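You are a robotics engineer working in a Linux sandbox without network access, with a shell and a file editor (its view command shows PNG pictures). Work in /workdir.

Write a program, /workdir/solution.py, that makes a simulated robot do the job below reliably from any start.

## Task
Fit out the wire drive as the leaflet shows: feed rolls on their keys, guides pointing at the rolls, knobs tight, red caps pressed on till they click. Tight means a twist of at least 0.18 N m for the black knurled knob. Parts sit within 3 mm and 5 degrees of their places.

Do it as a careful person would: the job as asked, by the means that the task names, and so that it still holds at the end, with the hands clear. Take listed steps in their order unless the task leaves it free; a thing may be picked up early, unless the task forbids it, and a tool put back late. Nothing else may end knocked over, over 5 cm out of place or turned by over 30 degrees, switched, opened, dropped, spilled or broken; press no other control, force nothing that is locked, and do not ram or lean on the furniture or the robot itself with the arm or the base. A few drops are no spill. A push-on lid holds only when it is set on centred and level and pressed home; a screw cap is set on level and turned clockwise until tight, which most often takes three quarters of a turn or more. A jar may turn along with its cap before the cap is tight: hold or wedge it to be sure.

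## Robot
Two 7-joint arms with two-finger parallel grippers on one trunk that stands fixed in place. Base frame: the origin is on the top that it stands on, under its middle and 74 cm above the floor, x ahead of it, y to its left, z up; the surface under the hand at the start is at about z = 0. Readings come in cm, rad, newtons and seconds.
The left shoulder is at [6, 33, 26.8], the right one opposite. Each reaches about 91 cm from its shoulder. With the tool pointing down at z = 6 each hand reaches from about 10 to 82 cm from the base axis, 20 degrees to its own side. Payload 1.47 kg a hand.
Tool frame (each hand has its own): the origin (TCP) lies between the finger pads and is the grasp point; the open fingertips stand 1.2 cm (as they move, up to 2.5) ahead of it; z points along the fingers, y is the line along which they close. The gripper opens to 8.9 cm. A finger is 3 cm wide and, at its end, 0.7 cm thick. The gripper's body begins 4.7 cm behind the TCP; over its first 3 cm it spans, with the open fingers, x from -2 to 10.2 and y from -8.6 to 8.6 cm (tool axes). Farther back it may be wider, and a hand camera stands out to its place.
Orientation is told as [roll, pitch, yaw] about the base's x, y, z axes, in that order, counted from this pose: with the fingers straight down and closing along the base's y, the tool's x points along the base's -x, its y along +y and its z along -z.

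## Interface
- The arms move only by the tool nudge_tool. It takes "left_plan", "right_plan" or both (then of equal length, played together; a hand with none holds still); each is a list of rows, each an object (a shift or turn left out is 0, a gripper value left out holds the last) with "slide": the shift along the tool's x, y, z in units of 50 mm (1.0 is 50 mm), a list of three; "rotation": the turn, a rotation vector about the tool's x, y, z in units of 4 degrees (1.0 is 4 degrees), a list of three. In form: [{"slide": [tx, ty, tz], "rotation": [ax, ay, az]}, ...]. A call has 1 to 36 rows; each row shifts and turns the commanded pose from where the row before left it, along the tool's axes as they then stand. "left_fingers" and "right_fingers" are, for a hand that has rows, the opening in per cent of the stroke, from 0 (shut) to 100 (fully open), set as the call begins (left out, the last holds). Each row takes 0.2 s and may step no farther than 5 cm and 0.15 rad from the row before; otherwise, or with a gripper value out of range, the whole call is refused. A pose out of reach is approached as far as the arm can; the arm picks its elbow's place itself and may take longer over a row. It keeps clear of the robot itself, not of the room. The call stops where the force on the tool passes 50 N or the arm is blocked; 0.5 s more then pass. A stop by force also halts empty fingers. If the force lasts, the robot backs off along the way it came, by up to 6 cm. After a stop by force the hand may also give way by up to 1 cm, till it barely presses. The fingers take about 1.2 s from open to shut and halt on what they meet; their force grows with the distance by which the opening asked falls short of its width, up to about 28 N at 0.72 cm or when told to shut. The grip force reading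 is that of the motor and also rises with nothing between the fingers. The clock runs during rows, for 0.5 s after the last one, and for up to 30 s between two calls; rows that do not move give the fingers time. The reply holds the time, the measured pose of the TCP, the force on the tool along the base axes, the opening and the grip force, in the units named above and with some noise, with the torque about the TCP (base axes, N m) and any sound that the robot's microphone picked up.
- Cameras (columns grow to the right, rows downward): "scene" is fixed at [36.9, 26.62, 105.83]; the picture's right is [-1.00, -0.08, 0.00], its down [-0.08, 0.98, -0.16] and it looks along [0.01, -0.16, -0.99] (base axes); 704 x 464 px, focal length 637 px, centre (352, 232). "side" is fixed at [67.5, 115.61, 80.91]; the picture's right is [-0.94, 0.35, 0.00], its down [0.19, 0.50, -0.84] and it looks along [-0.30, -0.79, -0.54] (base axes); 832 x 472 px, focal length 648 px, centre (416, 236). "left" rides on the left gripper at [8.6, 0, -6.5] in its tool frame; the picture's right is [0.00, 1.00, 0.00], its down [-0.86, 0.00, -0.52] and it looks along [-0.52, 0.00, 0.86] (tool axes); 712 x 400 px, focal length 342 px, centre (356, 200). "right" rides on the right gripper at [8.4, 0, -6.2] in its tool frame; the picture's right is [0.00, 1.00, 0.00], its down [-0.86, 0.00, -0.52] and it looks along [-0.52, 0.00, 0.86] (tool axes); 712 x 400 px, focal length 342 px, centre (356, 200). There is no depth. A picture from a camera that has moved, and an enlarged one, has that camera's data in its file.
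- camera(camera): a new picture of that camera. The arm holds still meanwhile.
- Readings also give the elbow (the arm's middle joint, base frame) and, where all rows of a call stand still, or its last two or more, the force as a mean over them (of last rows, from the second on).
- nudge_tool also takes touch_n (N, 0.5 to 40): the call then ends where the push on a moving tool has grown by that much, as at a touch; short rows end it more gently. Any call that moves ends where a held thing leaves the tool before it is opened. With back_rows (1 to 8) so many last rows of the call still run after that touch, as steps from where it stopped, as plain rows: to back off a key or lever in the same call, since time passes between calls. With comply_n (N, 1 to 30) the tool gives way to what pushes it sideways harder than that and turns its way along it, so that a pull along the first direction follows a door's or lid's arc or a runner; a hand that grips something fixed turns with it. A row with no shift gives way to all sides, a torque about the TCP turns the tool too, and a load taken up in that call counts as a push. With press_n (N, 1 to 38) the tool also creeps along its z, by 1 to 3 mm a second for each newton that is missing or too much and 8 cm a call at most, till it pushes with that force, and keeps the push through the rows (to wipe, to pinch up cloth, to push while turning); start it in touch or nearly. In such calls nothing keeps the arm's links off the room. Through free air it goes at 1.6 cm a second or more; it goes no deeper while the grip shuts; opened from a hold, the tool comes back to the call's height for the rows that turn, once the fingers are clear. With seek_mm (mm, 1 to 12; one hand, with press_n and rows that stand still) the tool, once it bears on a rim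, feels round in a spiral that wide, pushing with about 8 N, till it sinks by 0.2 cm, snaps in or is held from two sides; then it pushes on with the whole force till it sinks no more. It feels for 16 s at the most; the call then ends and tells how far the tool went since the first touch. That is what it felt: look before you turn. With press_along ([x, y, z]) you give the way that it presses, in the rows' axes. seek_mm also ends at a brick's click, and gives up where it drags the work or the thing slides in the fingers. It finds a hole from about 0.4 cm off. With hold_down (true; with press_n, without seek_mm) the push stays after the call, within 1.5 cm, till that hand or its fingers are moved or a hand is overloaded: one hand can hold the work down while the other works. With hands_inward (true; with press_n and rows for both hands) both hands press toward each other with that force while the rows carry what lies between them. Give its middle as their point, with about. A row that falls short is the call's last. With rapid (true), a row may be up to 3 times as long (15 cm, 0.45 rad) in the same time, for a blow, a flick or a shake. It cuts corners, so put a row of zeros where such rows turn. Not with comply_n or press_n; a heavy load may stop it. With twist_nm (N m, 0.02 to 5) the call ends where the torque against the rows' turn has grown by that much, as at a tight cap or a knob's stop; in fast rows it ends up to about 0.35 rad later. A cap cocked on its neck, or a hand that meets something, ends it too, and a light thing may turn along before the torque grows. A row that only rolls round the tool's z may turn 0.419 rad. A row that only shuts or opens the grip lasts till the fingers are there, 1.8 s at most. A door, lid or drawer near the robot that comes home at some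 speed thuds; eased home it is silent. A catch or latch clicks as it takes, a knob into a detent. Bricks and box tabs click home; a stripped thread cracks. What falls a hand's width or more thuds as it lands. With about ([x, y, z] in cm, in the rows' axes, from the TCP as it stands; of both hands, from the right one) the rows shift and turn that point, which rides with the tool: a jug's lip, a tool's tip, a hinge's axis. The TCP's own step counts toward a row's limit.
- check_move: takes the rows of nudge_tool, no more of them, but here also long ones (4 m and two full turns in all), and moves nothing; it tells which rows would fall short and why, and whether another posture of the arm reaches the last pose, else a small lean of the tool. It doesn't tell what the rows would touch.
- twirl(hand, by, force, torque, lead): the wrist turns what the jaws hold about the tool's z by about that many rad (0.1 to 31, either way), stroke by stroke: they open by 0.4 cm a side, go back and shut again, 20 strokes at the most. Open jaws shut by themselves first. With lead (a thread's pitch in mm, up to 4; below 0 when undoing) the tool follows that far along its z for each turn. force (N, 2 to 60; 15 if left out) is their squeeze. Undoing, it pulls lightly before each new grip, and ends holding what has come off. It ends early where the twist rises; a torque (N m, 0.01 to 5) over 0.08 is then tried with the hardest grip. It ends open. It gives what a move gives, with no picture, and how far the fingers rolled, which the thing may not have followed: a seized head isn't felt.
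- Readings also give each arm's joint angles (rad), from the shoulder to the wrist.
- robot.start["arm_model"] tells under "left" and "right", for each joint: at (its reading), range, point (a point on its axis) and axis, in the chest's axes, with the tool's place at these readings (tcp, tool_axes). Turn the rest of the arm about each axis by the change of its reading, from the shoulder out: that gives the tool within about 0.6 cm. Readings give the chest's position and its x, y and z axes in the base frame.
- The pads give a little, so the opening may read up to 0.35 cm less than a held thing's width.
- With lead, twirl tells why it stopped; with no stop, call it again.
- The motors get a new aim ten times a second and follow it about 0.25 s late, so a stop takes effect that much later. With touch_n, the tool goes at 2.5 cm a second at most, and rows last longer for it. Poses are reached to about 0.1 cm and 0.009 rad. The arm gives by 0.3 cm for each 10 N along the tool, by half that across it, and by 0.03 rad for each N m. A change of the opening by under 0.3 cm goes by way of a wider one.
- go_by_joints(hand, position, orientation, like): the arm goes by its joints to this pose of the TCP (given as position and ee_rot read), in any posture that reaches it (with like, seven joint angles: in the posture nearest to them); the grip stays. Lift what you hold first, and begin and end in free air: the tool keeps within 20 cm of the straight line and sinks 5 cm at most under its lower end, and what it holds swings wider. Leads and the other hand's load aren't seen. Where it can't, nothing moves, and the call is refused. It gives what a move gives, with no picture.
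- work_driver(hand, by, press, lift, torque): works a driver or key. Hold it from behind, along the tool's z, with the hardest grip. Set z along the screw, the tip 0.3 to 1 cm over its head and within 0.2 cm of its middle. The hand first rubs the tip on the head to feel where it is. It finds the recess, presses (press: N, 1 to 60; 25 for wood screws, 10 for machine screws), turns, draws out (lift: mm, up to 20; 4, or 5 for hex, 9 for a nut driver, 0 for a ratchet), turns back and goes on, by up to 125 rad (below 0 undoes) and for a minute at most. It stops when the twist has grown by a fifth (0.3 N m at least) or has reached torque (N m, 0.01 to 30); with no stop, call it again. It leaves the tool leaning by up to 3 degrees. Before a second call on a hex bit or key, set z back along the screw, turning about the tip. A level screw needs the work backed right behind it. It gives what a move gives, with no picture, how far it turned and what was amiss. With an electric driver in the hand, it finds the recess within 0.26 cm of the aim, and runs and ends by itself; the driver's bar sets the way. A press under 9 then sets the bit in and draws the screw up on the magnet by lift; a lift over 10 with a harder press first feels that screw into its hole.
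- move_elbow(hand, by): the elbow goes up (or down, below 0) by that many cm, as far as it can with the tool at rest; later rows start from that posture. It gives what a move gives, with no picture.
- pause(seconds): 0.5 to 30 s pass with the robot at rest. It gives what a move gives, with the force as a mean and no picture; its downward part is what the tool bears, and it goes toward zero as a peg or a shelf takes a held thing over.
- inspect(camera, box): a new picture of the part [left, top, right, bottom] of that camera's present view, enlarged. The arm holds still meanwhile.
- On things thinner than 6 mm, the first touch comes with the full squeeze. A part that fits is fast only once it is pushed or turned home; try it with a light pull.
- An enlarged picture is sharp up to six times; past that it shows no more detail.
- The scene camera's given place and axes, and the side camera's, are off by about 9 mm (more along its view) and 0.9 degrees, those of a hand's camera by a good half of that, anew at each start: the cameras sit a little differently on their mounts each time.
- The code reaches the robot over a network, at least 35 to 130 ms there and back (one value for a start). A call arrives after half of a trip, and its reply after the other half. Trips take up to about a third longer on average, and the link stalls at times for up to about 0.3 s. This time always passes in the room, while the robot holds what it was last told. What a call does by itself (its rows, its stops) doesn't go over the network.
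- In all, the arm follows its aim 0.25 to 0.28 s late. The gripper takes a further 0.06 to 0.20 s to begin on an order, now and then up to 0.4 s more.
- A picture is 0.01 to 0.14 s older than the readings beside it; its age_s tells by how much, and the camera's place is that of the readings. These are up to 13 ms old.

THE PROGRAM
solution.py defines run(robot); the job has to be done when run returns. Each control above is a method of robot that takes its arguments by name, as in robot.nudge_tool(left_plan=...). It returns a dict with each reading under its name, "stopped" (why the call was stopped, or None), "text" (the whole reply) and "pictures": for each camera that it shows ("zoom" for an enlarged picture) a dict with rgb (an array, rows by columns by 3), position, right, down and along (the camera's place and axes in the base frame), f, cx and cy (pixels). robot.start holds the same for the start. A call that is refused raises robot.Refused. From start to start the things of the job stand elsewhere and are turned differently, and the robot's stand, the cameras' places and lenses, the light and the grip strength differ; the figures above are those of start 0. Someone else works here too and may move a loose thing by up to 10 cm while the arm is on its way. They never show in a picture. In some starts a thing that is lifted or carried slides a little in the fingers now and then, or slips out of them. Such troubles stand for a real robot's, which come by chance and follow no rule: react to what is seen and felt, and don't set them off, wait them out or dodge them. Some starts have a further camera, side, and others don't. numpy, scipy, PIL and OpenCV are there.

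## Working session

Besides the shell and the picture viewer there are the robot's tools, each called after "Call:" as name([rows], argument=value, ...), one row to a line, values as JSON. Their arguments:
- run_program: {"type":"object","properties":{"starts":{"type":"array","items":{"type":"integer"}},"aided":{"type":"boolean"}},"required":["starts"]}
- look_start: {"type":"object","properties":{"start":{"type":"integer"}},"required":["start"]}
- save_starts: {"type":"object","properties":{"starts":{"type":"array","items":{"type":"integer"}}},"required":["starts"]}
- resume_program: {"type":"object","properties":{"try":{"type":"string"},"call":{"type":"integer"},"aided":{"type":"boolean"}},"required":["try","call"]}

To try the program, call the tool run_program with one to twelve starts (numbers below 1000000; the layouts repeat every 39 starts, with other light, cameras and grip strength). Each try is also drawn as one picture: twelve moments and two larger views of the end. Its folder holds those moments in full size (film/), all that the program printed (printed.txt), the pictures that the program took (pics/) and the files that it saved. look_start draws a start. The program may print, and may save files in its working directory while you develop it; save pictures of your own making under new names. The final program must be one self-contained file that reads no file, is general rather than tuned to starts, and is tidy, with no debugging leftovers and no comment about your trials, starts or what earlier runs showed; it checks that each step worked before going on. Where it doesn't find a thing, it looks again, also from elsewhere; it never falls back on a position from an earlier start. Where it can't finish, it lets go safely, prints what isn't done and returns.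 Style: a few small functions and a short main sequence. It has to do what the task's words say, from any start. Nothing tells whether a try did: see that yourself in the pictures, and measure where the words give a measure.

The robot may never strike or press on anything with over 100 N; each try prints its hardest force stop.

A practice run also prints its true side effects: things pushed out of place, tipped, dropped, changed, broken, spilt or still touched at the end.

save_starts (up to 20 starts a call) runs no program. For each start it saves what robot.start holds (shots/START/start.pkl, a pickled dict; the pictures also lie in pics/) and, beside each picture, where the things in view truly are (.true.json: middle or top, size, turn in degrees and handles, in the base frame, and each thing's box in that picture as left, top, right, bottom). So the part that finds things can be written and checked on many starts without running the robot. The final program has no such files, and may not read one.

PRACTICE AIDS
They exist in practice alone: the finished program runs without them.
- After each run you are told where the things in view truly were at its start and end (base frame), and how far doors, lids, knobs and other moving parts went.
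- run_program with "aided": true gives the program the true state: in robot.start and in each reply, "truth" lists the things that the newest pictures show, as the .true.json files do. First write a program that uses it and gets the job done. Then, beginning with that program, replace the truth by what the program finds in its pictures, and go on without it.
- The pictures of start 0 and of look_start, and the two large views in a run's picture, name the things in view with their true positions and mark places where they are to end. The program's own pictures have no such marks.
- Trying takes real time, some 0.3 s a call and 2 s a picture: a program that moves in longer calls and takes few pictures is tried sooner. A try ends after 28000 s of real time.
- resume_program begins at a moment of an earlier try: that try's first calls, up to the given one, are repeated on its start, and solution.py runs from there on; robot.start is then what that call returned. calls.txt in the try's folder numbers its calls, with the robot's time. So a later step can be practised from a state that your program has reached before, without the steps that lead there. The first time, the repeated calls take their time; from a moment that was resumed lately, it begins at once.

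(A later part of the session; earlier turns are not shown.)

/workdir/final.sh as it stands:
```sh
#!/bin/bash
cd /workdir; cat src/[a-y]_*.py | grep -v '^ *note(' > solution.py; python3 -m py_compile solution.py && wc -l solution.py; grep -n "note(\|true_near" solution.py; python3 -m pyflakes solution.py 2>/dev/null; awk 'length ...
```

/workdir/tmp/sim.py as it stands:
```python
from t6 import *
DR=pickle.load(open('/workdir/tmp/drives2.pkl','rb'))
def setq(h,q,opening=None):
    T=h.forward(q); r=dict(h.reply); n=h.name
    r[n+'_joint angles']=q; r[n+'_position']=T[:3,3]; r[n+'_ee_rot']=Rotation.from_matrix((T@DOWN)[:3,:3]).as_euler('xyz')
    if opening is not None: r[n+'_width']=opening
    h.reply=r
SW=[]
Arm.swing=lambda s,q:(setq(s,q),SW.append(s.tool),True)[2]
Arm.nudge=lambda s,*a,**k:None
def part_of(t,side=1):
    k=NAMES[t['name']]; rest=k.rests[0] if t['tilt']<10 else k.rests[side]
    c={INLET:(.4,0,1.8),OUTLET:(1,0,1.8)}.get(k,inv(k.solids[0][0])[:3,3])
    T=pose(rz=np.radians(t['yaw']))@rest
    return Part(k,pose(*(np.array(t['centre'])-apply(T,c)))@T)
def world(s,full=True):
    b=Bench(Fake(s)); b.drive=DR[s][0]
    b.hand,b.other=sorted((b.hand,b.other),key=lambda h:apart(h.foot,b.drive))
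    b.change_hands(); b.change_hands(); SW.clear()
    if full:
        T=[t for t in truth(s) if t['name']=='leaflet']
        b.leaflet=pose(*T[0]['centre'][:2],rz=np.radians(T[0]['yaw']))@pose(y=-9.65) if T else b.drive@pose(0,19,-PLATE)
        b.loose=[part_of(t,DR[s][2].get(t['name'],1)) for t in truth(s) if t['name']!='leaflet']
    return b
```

```bash
cd /workdir; cat src/i_grasp.py
```

```text
# ---------------------------------------------------------------- planning a transfer

PLAY = 0.6  # how much wider than a part the fingers open round it
LIFT, DROP = 1.3, 4.5  # how far the hand goes straight up or down where it takes a part, and where it leaves it
TILTS = [0, *np.outer((0.25, 0.52, 0.79, 1.05, 1.15, 1.3, pi / 2, 1.99, 2.1, 2.36), (1, -1)).ravel(), pi]


@dataclass
class Transfer:
    """A way of taking a part to a goal: the tool's pose in the part's frame, and the postures at both ends."""
    hand: Hand
    kind: Kind
    grasp: np.ndarray
    width: float
    goal: np.ndarray
    pick: np.ndarray
    place: np.ndarray
    cost: float

    def balls(self):
        """The part as it rides on the tool."""
        return self.kind.balls(inv(self.grasp))


def on_drive(T):
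    return T[2, 3] > PLATE - 2


def lift_for(T):
    return DROP if on_drive(T) else LIFT


@cache
def grasps(kind):
    """Cost, width and tool poses of each way to hold the part, the plainest first."""
    ways = []
    for (rank, (pinch, width)), tilt, aside in product(enumerate(kind.pinches), TILTS, (0, 0.6, -0.6, 1.1, -1.1)):
        tool = pinch @ pose(ry=tilt) @ DOWN @ pose(aside, 0, 0.45 - fingertip(width))
        if gap(kind.solids[1:], tool, finger_balls(width + PLAY)) > 0.08:
            ways.append((0.8 * rank + 4 * abs(tilt) + 1.5 * abs(aside), width,
                         np.array([pose(rz=spin) for spin in circle(kind.spins)]) @ tool))
    return sorted(ways, key=lambda way: way[0])


def backed_off(tool, rise, length=6.0):
    """The tool so far on its way out from the work: straight up by rise, then back along itself."""
    return pose(z=min(rise, length)) @ tool @ pose(z=min(0, rise - length))


def crowding(solids, tools, rise, width):
    """The cost of having the hand so near other things on its way out from each of the tool poses.

    Fingers that close on a part should stand level with each other.
    """
    cost, fingers, slope = np.full(len(tools), np.inf), finger_balls(width + PLAY), np.abs(tools[:, 2, 1]) * (width > 0)
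    free = len(tools) and (slope < 0.5) & (gap([TABLE_TOP], tools, hand_balls(width)) > 0.11)
    if np.any(free):
        way = np.array([backed_off(tools[free], rise, length) for length in (0, 0.3, 0.6, 1, 1.5, 2, 3, 4.5, 6)])
        room = np.minimum(gap(solids[1:], way, fingers), gap(solids, way, BODY) - 0.3).min(0)
        cost[free] = np.where(room > 0.08, 3 * np.maximum(0, 0.8 - room), np.inf)
    return cost + 15 * slope


def hindrance(bench, part, tools):
    """The cost of each grasp if the camera cannot see the part from there, or the part would catch on its way out."""
    way = np.array([backed_off(part.pose @ tools, lift_for(part.pose), length) for length in (3.5, 4.75, 6)])
    unseen = hidden(bench.screens(), part.middle + (0, 0, 0.5), (way[-1] @ bench.hand.mount)[:, :3, 3])
    return 3 * unseen + 10 * (gap(bench.solids(part), way @ inv(tools), part.kind.balls(ORIGIN)).min(0) < 0.15)


def plan_transfer(bench, part, goals):
    """The best way to take the part straight to one of the goals, or None."""
    hand, kind, solids, best, lowest = bench.hand, part.kind, bench.solids(part), None, np.inf
    poses, rises = [part.pose, *goals], [lift_for(part.pose)] + [DROP] * len(goals)
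    unfit = np.where(np.subtract.outer(range(kind.spins), range(kind.spins)) % (kind.spins // kind.twins), np.inf, 0)

    def totals(costs):
        return costs[0][:, None] + costs[1:, None] + unfit

    for plainness, width, tools in grasps(kind)[:1 if kind is KNOB and on_drive(goals[0]) else None]:
        if plainness > lowest - 1.5:
            break
        costs, postures = np.full((len(poses), kind.spins), np.inf), np.zeros((len(poses), kind.spins, 7))
        for cost, T, rise in zip(costs, poses, rises):
            if T is part.pose or np.isfinite(costs[0]).any():
                cost[:] = crowding(solids + hand.guard + placed(kind.solids[1:], T), T @ tools, rise, width)
        if np.isinf(totals(costs)).all():
            continue
        costs[0] += hindrance(bench, part, tools)
        for cost, q, T, rise in zip(costs, postures, poses, rises):
            free = np.isfinite(cost)
            if free.any() and np.isfinite(totals(costs)).any():
                effort, q[free] = postures_for(hand, solids, T @ tools[free], backed_off(T @ tools[free], rise))
                cost[free] += effort
        total = plainness + totals(costs)
        n, i, k = np.unravel_index(total.argmin(), total.shape)
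        if total.min() < lowest:
            lowest = total.min()
            best = Transfer(hand, kind, tools[i], width, goals[n] @ tools[k] @ inv(tools[i]), postures[0, i],
                            postures[n + 1, k], lowest)
    return best


def free_spots(bench):
    """Places on the table that the hand can reach, apart from each other; first the handy ones with room all round."""
    hand, solids = bench.hand, bench.solids()
    points = apply(bench.drive, grid(span(32, 2), span(16, 2), [-PLATE]))
    room = distance(solids[1:] + hand.guard, points[:, None] + [(0, 0, 1), (0, 0, 10)], 15)
    order = np.argsort(0.2 * np.abs(norm(points - hand.foot[:3, 3], axis=1) - 40) - np.minimum(room, (8, 15)).sum(1))
    points = points[order[room[order, 0] > 5]]
    while len(points):
        tools = np.array([pose(*points[0, :2], 3, rz=turn) @ DOWN for turn in circle(6)])
        if np.isfinite(postures_for(hand, solids, tools, backed_off(tools, DROP))[0]).any():
            yield points[0]
        points = points[norm(points - points[0], axis=1) > 7]


def destinations(bench, part, goal):
    """Where to take the part, with the cost of that detour: its goal, or a free spot, upright or lying.

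    The raised poses are for tilted fingers, which meet the table just before the part does.
    """
    kind = part.kind
    if not part.leaning and (kind is not FEED_ROLL or part.upright):
        yield 0, [goal]
    turns = circle(6) + bench.chance.random()
    upright = [pose(*spot, rz=turn) for spot, turn in product(islice(free_spots(bench), 1), turns)]
    lying = [T @ rest for rest in kind.rests[1:3] if abs(rest[2, 2]) < 0.5 for T in upright]
    for height in (0, 0.55):
        yield 5 + 10 * height, [pose(z=height) @ T for T in upright]
    handy = [T for T in lying if plan_transfer(bench, Part(kind, T), [*upright[::2], goal])]
    for (detour, poses), height in product(((10, handy), (30, lying)), (0, 0.55, 1)):
        yield detour + 5 * height, [pose(z=height) @ T for T in poses]
    if kind not in GUIDES:
        yield 50, [T @ pose(*-part.middle[:2], -part.foot) @ part.pose for T in upright]


def plan(bench, part, goal):
    """The transfer that brings the part nearest to being fitted, or None."""
    for detour, goals in destinations(bench, part, goal):
        transfer = goals and plan_transfer(bench, part, goals)
        if transfer:
            transfer.cost += detour
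            return transfer
    return None


def carrying_cost(bench, part, transfer):
    """How much the way between the transfer's two ends speaks against it: a part is best carried low."""
    hand, balls = bench.hand, hand_balls(transfer.width, transfer.balls())
    try:
        way = route(hand, transfer.pick, transfer.place, bench.solids(part), balls, bench.chance)
    except Failed:
        return 30
    way = np.array([transfer.pick, *way])
    return 0.15 * max(0, hand.forward(np.linspace(way[:-1], way[1:], 6))[..., 2, 3].max() - 25)


def choose(bench, parts, goal):
    """The handiest of the parts and the transfer for it, if any; with the other hand where that does much better."""
    best, lowest = (parts[0], None), np.inf
    for (trial, handicap), part in product(((bench, 0), (bench.swapped(), 2)), parts):
        transfer = plan(trial, part, goal) if lowest > 4.5 else None
        cost = transfer.cost + handicap + carrying_cost(trial, part, transfer) if transfer else np.inf
        if cost < lowest:
            best, lowest = (part, transfer), cost
    return best


def plan_put_down(bench, hold):
    """Give what the hand holds a new goal, at a free spot on the table; False if there is none."""
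    hand, solids, lowest = bench.hand, bench.solids(), np.inf
    for rank, spot in enumerate(islice(free_spots(bench), 6)):
        goals = np.array([pose(*spot, rz=turn) @ rest for rest in hold.kind.rests for turn in circle(12)])
        tools = goals @ hold.grasp
        cost, q = postures_for(hand, solids, tools, backed_off(tools, DROP))
        cost += rank + crowding(solids + hand.guard, tools, DROP, hold.width) + 10 * (goals[:, 2, 2] < 0.9)
        if cost.min() < lowest:
            lowest, hold.goal, hold.place = cost.min(), goals[cost.argmin()], q[cost.argmin()]
    return lowest < np.inf


def open_above(kind, poses, solids):
    """For each of the poses, all turned alike, whether a part that lies so can be gripped from straight above."""
    free = np.zeros(len(poses), bool)
    for _, width, tools in grasps(kind):
        for tool in tools[(poses[0] @ tools)[:, 2, 2] < -0.98]:
            free[~free] = np.isfinite(crowding(solids, poses[~free] @ tool, LIFT, width + PLAY))
    return free


def ways_out(part, solids):
    """Shifts along the table that take the part into more room, the best first and one for each direction."""
    lengths, above = np.array([3, 5, 7, 9]), part.middle + (0, 0, 7)
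    shifts = np.array([apply(pose(rz=angle), (length, 0, 0)) for angle, length in product(circle(24), lengths)])
    ways = np.array([[pose(*shift * share) for share in np.linspace(0, 1, 10)] for shift in shifts])
    room, headroom = gap(solids[1:], ways, part.kind.balls(part.pose)), distance(solids[1:], above + ways[..., :3, 3])
    gain = (room + headroom / 3) @ np.r_[-1, np.zeros(8), 1] - norm(shifts, axis=1) / 10
    gain += 5 * open_above(part.kind, ways[:, -1] @ part.pose, solids) + np.abs(unit(shifts) @ part.pose[:3, 2]) / 2
    gain = (gain * (room.min(1) > np.minimum(room[:, 0] - 0.1, 0.1))).reshape(-1, len(lengths))
    return [shifts[len(lengths) * i + gain[i].argmax()] for i in np.argsort(-gain.max(1)) if gain[i].max() > 0]


def plan_drag(bench, part):
    """The tool's pose with the shut fingertips on the part, the posture above it, and a shift; or None.

    A tall part that stands upright is touched behind its middle, so that it does not tip. A bridge on its side or
    a guide on its head is touched ahead of it with a finger's corner, so that it does.
    """
    hand, heights, around = bench.hand, part.kind.balls(part.pose)[:, 2], bench.solids(part)
    tip = part.kind is BRIDGE and part.pose[2, 2] < 0.5 or part.kind in GUIDES and part.pose[2, 2] < -0.9
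    solids, behind = around + grown(hand.guard, 0.25), 0.8 * (part.upright and np.ptp(heights) > 2) - 0.15 * tip
    tilts, asides, yaws = (grid(TILTS[1:7], [0], circle(24)) if tip else grid(TILTS[:7], (0, 0.5, -0.5), circle(24))).T
    shifts = ways_out(part, solids)
    for roll in (0, 0.6, -0.6, 0.9, -0.9)[int(tip):]:
        tips = np.array([pose(ry=tilt, rz=yaw) @ DOWN @ pose(rx=roll)
                         @ pose(1.4 * np.sign(tilt) + aside, -0.7 * np.sign(roll), -fingertip(0))
                         for tilt, aside, yaw in zip(tilts, asides, yaws)])
        for shift in shifts:
            tools = pose(*(part.middle - behind * unit(shift))[:2], heights.max()) @ tips
            cost = 4 * np.abs(tilts) + 4 * np.abs(asides) + crowding(solids, tools, LIFT, 0)
            for share in (0.25, 0.5, 0.75, 1):
                cost[cost < np.inf] += crowding(solids, pose(*shift * share) @ tools[cost < np.inf], LIFT, 0) / 4
            best = np.argsort(cost)[:min(60, np.isfinite(cost).sum())]
            if len(best):
                effort, q = postures_for(hand, around, tools[best], backed_off(tools[best], LIFT))
                effort += cost[best] + postures_for(hand, around, pose(*shift) @ tools[best], tools[best])[0]
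                if np.isfinite(effort).any():
                    return tools[best[effort.argmin()]], q[effort.argmin()], shift
    return None
```

```bash
cd /workdir; cat src/j_work.py
```

```text
# ---------------------------------------------------------------- handling the parts

def withdraw(hand, rise):
    """Leave the work: straight up, then back along the tool."""
    tool = hand.tool
    hand.move(backed_off(tool, rise, rise), 0.5, touch_n=12)
    hand.move(backed_off(tool, rise))


def measure(bench, part):
    """Bring the poses of the part and its neighbours up to date from just above it; False if it lies oddly."""
    kind, screens, view = part.kind, bench.screens(), look_at_table(bench)
    for other in bench.loose:
        if other is not part and apart(other.pose, part.pose) < 10 and in_sight(view, screens, other.middle):
            seen = examine(view, other.kind, [other.pose], 0.6, screens, other.leaning)
            other.pose = seen.pose if seen.quality > SURE else other.pose
    view = look_at_table(bench, part.middle, kind.size + 1.5)
    seen = examine(view, kind, [part.pose], 1.0, screens, part.leaning)
    better = seen.quality + (0.03 if kind in GUIDES else 0.1)
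    if better < 0.9:
        other = identify(bench, view, [kind], part.middle, max(part.foot, PLATE) * on_drive(part.pose))
        seen = other if other.quality > better else seen
    note("measured", seen.quality, seen.pose, "was", part.pose, true_near(kind, seen.pose))
    clear = seen.quality > SURE - 0.1
    if seen.quality < LIKELY or not clear and on_drive(part.pose):
        bench.loose.remove(part)
        raise Failed(f"the {kind.name} is not where it was seen")
    part.pose, part.leaning = seen.pose, seen.leaning
    if kind is FEED_ROLL and abs(part.pose[2, 2]) > 0.9 and not part.leaning:
        part.pose = find_keyway(view, part.pose)
    return clear


def drag(bench, part):
    """Put the shut fingertips on a part that is too hemmed in or lies too oddly to be gripped, and slide it clear."""
    way = plan_drag(bench, part)
    if not way:
        bench.change_hands()
        way = plan_drag(bench, part)
    if not way:
        part.quality = 0
        raise Failed(f"the {part.kind.name} lies where the hands cannot get at it")
    hand, (tool, q, shift), planned = bench.hand, way, part.middle
    hand.grip(0)
    bench.travel(q)
    hand.rest()
    measure(bench, part)
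    if norm(part.middle - planned) > 1:
        return
    tool = pose(*part.middle - planned) @ tool
    note("drag", tool, shift)
    hand.shunned.append(q)
    if not hand.glide(backed_off(tool, LIFT, LIFT), 0.5, touch_n=4):
        hand.glide(pose(z=-1) @ tool, 0.15, touch_n=2)
    if apart(hand.tool, tool) < 3:
        hand.glide(pose(*shift) @ hand.tool, 0.25, press_n=3, press_along=hand.down)
    bench.loose.remove(part)
    withdraw(hand, LIFT)
    search(bench, part.middle + shift)


def approach(bench, kind, goal):
    """Bring the open hand over a part of this kind, with a plan that fits what it sees; None if it had to drag."""
    parts = sorted((part for part in bench.loose if part.kind is kind), key=lambda part: not part.quality)
    if not parts:
        raise Failed(f"no {kind.name} has been found")
    for attempt in range(6):
        part, transfer = choose(bench, parts, goal)
        if transfer is None:
            return drag(bench, part)
        note("plan", transfer.hand.name, transfer.cost, part.pose @ transfer.grasp, inv(bench.drive) @ transfer.goal)
        hand = transfer.hand
        if hand is not bench.hand:
            bench.change_hands()
        hand.grip(transfer.width + PLAY)
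        bench.travel(transfer.pick)
        hand.rest()
        planned, parts = part.pose, [part]
        if not measure(bench, part):
            hand.shunned.append(transfer.pick)
            if attempt:
                return drag(bench, part)
            continue
        solids = bench.solids(part) + hand.guard
        if (apart(planned, part.pose) < 1.5 and norm(turn_of(inv(planned) @ part.pose)) < 0.15 and
                crowding(solids, (part.pose @ transfer.grasp)[None], lift_for(part.pose), transfer.width)[0] < np.inf):
            return part, transfer
    raise Failed(f"the {kind.name} could not be measured")


def take(bench, part, transfer):
    """Grip the part and lift it."""
    hand, tool, rise = bench.hand, part.pose @ transfer.grasp, lift_for(part.pose)
    bench.loose.remove(part)
    touched = hand.glide(backed_off(tool, rise, rise), touch_n=5) or hand.glide(tool, 0.3, touch_n=4)
    arrived = not touched and apart(hand.tool, tool) < 0.35
    if arrived:
        hand.grip(0)
    if not arrived or abs(hand.opening - transfer.width) > 0.3:
        hand.shunned.append(transfer.pick)
        hand.grip(max(hand.opening, transfer.width) + PLAY)
        withdraw(hand, rise)
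        raise Failed(f"the fingers did not get the {part.kind.name}")
    x, _, z = (inv(tool) @ hand.tool)[:3, 3]
    transfer.grasp = transfer.grasp @ pose(x, 0, z)
    hand.hold = transfer
    withdraw(hand, rise)


def check_hold(hand):
    """See how the part sits in the fingers, and allow for it if it has slid; returns by how much it has."""
    hold, shape = hand.hold, hand.hold.kind.shape
    expected, pads = hand.tool @ inv(hold.grasp), hand.tool @ pose(z=fingertip(hold.width) - 0.45)
    middle = Part(hold.kind, expected).middle
    view = hand.look(middle, hold.kind.size + 1.5)
    small, fit = view.patch(middle, hold.kind.size + 2.5, 14), Fit(expected, -1)
    sunk, anywhere = grid([0], [0], span(0.5, 0.05) - 0.5), grid(span(1.2, 0.1), [0], span(1.2, 0.1)) @ pads[:3, :3].T
    for shifts, swing, handicap in ((np.zeros((1, 3)), 0, 0), (sunk, 0, 0.02), (anywhere, 0.6, 0.18)):
        if fit.support + handicap < 0.95:
            swings = [pads @ pose(ry=angle) @ inv(pads) @ expected for angle in span(swing, 0.06)]
            spread = 0.04 + swing / 3, 0.04, 0.1 + swing / 3, 0.01, 0.02 + swing / 8, 0.02
            other = refine(view, shape, match(small, shape, swings, shifts)[0], spread, axes=pads)
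            note("held", other.support, fit.count, inv(pads) @ other.pose @ inv(expected) @ pads, true_near(hold.kind, expected), middle)
            fit = other if other.support > fit.support + handicap else fit
    moved = view.project(apply(fit.pose, shape.spots)) - view.project(apply(expected, shape.spots))
    slid = norm(moved, axis=1).max() / view.scale(middle)
    note("slid", slid)
    if slid > 0.15:
        hold.grasp = inv(fit.pose) @ hand.tool
    return slid


def carry(bench):
    """Take what the hand holds to just above its goal."""
    hand, hold = bench.hand, bench.hand.hold
    bench.travel(hold.place)
    hand.move(pose(z=DROP) @ hold.goal @ hold.grasp)
    if not hand.holding:
        raise Failed(f"the {hold.kind.name} has slipped out")
    if check_hold(hand) > 0.15:
        hand.move(pose(z=DROP) @ hold.goal @ hold.grasp, touch_n=6)


def lower(hand):
    """Bring the part down till it touches; returns how far above its goal it then stands."""
    tool = hand.hold.goal @ hand.hold.grasp
    hand.move(pose(z=3.3) @ tool, touch_n=6)
    beyond, force = (0.4, 5) if on_drive(hand.hold.goal) else (1.3, 2)
    hand.glide(pose(z=-beyond) @ tool, 0.15, touch_n=force)
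    note("lowered", inv(hand.hold.goal) @ hand.tool @ inv(hand.hold.grasp))
    return hand.tool[2, 3] - tool[2, 3]


def release(bench):
    """Let go of the part at its goal."""
    hand, hold = bench.hand, bench.hand.hold
    hand.grip(hold.width + PLAY)
    part, hand.hold = Part(hold.kind, hold.goal), None
    if on_drive(part.pose):
        bench.fitted.append(part)
    else:
        bench.loose.append(Part(part.kind, pose(z=-part.foot) @ part.pose))
    withdraw(hand, DROP)


def put_down(bench):
    """Set what the hand holds on its goal on the table."""
    carry(bench)
    lower(bench.hand)
    release(bench)


def insert(hand):
    """Lower the part onto its pin or into its socket, feeling for the way in if it meets the rim."""
    hold = hand.hold
    seat, height = (hold.goal @ hold.grasp)[2, 3], lower(hand)
    rim = {KNOB: 0.9, CAP: 0.5}.get(hold.kind, 0.2)
    if height > rim:
        hand.nudge([{}] * 2, press_n=10, seek_mm=3, press_along=hand.down)
        note("sought", inv(hold.goal) @ hand.tool @ inv(hold.grasp))
    if hand.tool[2, 3] - seat > rim + 0.15 or not hand.holding:
        withdraw(hand, DROP)
        raise Failed(f"the {hold.kind.name} did not go in")


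def mount(bench):
    """Set what the hand holds on the drive; a knob gets a first turn, to start it on its thread."""
    hand = bench.hand
    carry(bench)
    hand.heard = ""
    insert(hand)
    if hand.hold.kind is KNOB:
        hand.call("twirl", hand=hand.name, by=6, force=25, torque=TIGHT, lead=1.0)
    release(bench)


def hover(bench, tools):
    """Take the empty hand to just above the handiest of the tool poses; returns that pose, or None."""
    if bench.visit(pose(z=3) @ tools):
        return min(tools, key=lambda tool: norm(turn_of(inv(tool) @ bench.hand.tool)))
    return None


def twirl(hand, way, **options):
    """Turn a knob on its thread, down (1) or up (-1), till something stops that; returns what did."""
    for _ in range(5):
        stopped = hand.call("twirl", hand=hand.name, by=31 * way, lead=1.0 * way, **options)
        if stopped:
            return stopped
    return ""


def screw_home(bench, knob):
    """Screw the knob down; True once it is on its seat and takes more than the twist that is asked for.

    The hands take turns where a wrist has no room. A knob that jams on the way is undone again.
    """
    (_, width, tools), height = grasps(KNOB)[0], 0.5
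    for _ in range(6):
        hand = bench.hand
        hand.grip(width + PLAY)
        tool = hover(bench, knob.pose @ tools)
        if tool is not None and not hand.glide(pose(z=height) @ tool, 0.3, touch_n=6):
            hand.shunned.append(hand.q)
            tight = "torque" in twirl(hand, 1, force=25, torque=TIGHT)
            height = hand.tool[2, 3] - tool[2, 3]
            note("twirled", height, hand.q)
            if tight and height > 0.45:
                twirl(hand, -1, force=40)
            hand.grip(width + PLAY)
            withdraw(hand, DROP)
            if tight:
                hand.shunned.pop()
                return height <= 0.45
        bench.change_hands()
    return False


def press_home(bench, cap):
    """Push on the cap with the shut fingertips; True if it has clicked."""
    hand = bench.hand
    hand.grip(0)
    tool = hover(bench, np.array([cap.pose @ pose(z=1.5 + fingertip(0), rz=yaw) @ DOWN for yaw in circle(12)]))
    if tool is None:
        raise Failed("the cap is out of reach")
    hand.glide(tool, 0.3, touch_n=3)
    for force in (15, 25, 35):
        hand.nudge([{}] * 10, press_n=force)
        if "snap" in hand.heard:
            break
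    height = hand.tool[2, 3] - tool[2, 3]
    note("pressed", height, hand.heard)
    withdraw(hand, DROP)
    return "snap" in hand.heard and abs(height) < 0.3


def seen_home(bench, part):
    """Whether a picture shows the part on its seat; one that leaves a doubt is followed by others from elsewhere."""
    hand, shape, solids = bench.hand, part.kind.shape, bench.solids(part)[1:]
    needed = 0.78 if part.kind in GUIDES else SURE  # a guide that stands wrongly still shares most of its outline
    for yaw in [None, *circle(3)]:
        if yaw is None or bench.visit(hand.viewpoints(part.middle, 16, yaw + span(0.6, 0.3), (0.1, 0.35))):
            view = look_at_table(bench, part.middle, part.kind.size + 1.5)
            fit = refine(view, shape, part.pose, (0.05, 0.05, 0.1, 0, 0, 0), solids)
            note("seated", fit.support, fit.count, inv(part.pose) @ fit.pose, true_near(part.kind, part.pose), part.middle)
            if fit.support > needed and apart(fit.pose, part.pose) < 0.3 and not turned_about(view, part):
                return True
    return False


def secure(bench):
    """Make sure of the part that was set on last: screw a knob down, press a cap on, look at any other."""
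    part = bench.fitted[-1]
    if not {KNOB: screw_home, CAP: press_home}.get(part.kind, seen_home)(bench, part):
        bench.loose.append(bench.fitted.pop())
        raise Failed(f"the {part.kind.name} is not home")


def let_go(bench):
    """Lower what the hand holds onto whatever is below it, and leave it there."""
    hand, hold = bench.hand, bench.hand.hold
    hand.glide(pose(z=-hand.tool[2, 3]) @ hand.tool, 0.3, touch_n=3)
    hand.grip(hold.width + PLAY)
    hand.hold = None
    bench.loose.append(Part(hold.kind, hand.tool @ inv(hold.grasp)))
    withdraw(hand, DROP)


def free_hand(bench):
    """Put down what the hand still holds; let go of it where it is if it does not come away or has no place to go."""
    hand = bench.hand
    stuck = hand.holding and hand.glide(pose(z=1) @ hand.tool, 0.3, touch_n=10)
    if hand.holding:
        (let_go if stuck or not plan_put_down(bench, hand.hold) else put_down)(bench)
    hand.hold = None


def recover(bench, kind):
    """After a failed step: put down what is still held, and find again what is lost, or what looks most like it."""
    near, bench.doubtful = bench.hand.tool[:3, 3], []
    free_hand(bench)
    search(bench, near)
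    search_top(bench, bench.drive)
    search_top(bench, bench.drive @ RACK @ pose(z=RACK_TOP))
    if bench.missing():
        bench.change_hands()
        if all(part.kind is not kind for part in bench.loose):
            bench.loose.clear()  # it may lie where another part was
        search(bench, near)
    likely = [part for part in bench.doubtful + bench.loose if part.kind is kind and part.quality <= SURE]
    if likely and kind in bench.missing():
        part = max(likely, key=lambda part: max(part.quality, 0.5) + 0.2 * bench.chance.random())
        if part not in bench.loose:
            bench.loose.append(part)


def fit(bench, kind, goal):
    """One step of the leaflet, tried till it has worked."""
    count, failed = len(bench.fitted), False
    for _ in range(16):
        try:
            if failed:
                recover(bench, kind)
            failed, found = False, len(bench.fitted) == count and approach(bench, kind, goal)
            if found:
                take(bench, *found)
                (mount if on_drive(found[1].goal) else put_down)(bench)
            if len(bench.fitted) > count:
                return secure(bench)
        except Failed as failure:
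            print(f"Trying again: {failure}.")
            note("FAILED", failure)
            failed = True
    raise Failed(f"the {kind.name} could not be fitted")


def survey(bench):
    """Find the drive, its keys and the leaflet; returns each part's goal in the leaflet's order."""
    bench.drive = find_drive(bench)
    bench.hand, bench.other = sorted((bench.hand, bench.other), key=lambda hand: apart(hand.foot, bench.drive))
    for _ in range(2):
        bench.change_hands()
        sights = calibrate(bench)
    keys = [find_key(sights, shaft) for shaft in SHAFTS]
    note("keys", np.degrees(keys), bench.drive)
    bench.leaflet = find_leaflet(bench)
    return [(kind, bench.drive @ seat @ pose(rz=key)) for (kind, seat), key in zip_longest(JOB, keys, fillvalue=0)]


def prepare(bench):
    """Survey the bench, afresh if that fails, and look for the parts; returns the steps."""
    for _ in range(3):
        try:
            steps = survey(bench)
            search(bench)
            return steps
        except Failed as failure:
            print(f"Looking again: {failure}.")
    raise Failed("the work could not be made out")


def stand_clear(bench):
    """Put down whatever is still held, and take the hand away."""
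    for unload in (free_hand, let_go):
        try:
            if bench.hand.holding:
                unload(bench)
            if bench.drive is not None:
                bench.park()
            return
        except Failed as failure:
            print(f"The hand is not clear: {failure}.")


def run(robot):
    bench = Bench(robot)
    try:
        for kind, goal in prepare(bench):
            note("=====", len(bench.fitted), kind.name)
            fit(bench, kind, goal)
        print("The drive is fitted out.")
    except Failed as failure:
        print(f"Stopped: {failure}. Not fitted: {', '.join(kind.name for kind, _ in JOB[len(bench.fitted):])}.")
    stand_clear(bench)
```

```bash
cd /workdir/tmp; export OMP_NUM_THREADS=1; cat t11.py | head -60; nproc
```

```text
from sim import *
from multiprocessing import Pool
def work(s):
    SW.clear(); b=world(s); near=b.hand; t0=time.time(); out=[]; rng=np.random.default_rng(s)
    for kind,seat in JOB:
        goal=b.drive@seat@pose(rz=rng.uniform(0,6.3)*(kind is FEED_ROLL))
        parts=[p for p in b.loose if p.kind is kind]
        if not parts: out.append('?'); b.fitted.append(Part(kind,goal)); continue
        txt=''; z=0; p=None
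        for n in range(6):
          try:
            p,tr=choose(b,parts,goal)
            if not tr:
                if not plan_drag(b,p): b.change_hands()
                h=b.hand; w=plan_drag(b,p)
                if not w: txt+='[STUCK]'; break
                tool,q,shift=w; setq(h,h.q,0); b.travel(q); p.pose=pose(*shift)@p.pose
                txt+="[drag]"; continue
            if tr.hand is not b.hand: b.change_hands()
            h=b.hand
            tilt=[np.degrees(np.arccos(np.clip(-(T@tr.grasp)[2,2],-1,1))) for T in (p.pose,tr.goal)]
            txt+='F'*(h is not near)+f'{tr.cost:.0f}'+('' if max(tilt)<1 else f"t{tilt[0]:.0f}" if abs(tilt[0]-tilt[1])<1 else f"t{tilt[0]:.0f}/{tilt[1]:.0f}")+'w'*int(tr.pick[5]<0)+'W'*int(tr.place[5]<0)
            setq(h,h.q,tr.width+PLAY); b.travel(tr.pick); b.loose.remove(p); h.hold=tr; SW.clear()
            try: b.travel(tr.place)
            except Failed: b.loose.append(p); raise
            finally: h.hold=None
            z=max([T[2,3] for T in SW]+[z])
            if on_drive(tr.goal): break
            p=Part(kind,tr.goal); b.loose.append(p); parts=[p]; txt+='>'
          except Failed as f: txt+=f'[{str(f)[:21]}]'
        out.append(txt+(f'^{z:.0f}' if z>30 else ''))
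        if p in b.loose: b.loose.remove(p)
        b.fitted.append(Part(kind,goal))
    print(s,f'{time.time()-t0:.0f}s',' '.join(out),flush=True)
if __name__=='__main__':
    with Pool(2) as p: p.map(work,list(map(int,sys.argv[1:])) or list(DR),1)
1
```

```bash
cd /workdir/tmp; export OMP_NUM_THREADS=1; time timeout 550 python3 t11.py 2 9 28 29 30 31 33
```

```text
9 41s F1 F1^60 F2 2 [drag]16>13t60/30W 5 3 2 4w 3 3 2
2 49s 7t30 5w 3 F2^60 [drag]23>16t60/30>2 5 2 1 1 4 3 2
28 24s 4 3 2 2 [drag]16>10t60/30 4 3 4w 4w 4 3 3
29 43s 3 6w 2 5t14 17>13t60/30W 5 3 4w 4w^33 4 2 7w^33
30 38s 2 2 1 1 4 6 14>11t60/30 2 F2 F5^33 F2 F2
31 43s F1 F8t60^63 F2 [drag]F1 F2 F3 F1 F0 4w 3 2 F2
33 43s 3 3 2 2 18>11t60/30 4 3 11t60>1 14t66>2 4 3 5t14
real	2m27.351s
user	4m39.331s
sys	0m0.466s
```

```bash
cd /workdir; ./final.sh; cp solution.py tmp/final_v10.py; rm -rf tmp/src_v10; cp -r src tmp/src_v10
```

```text
1833 solution.py
```

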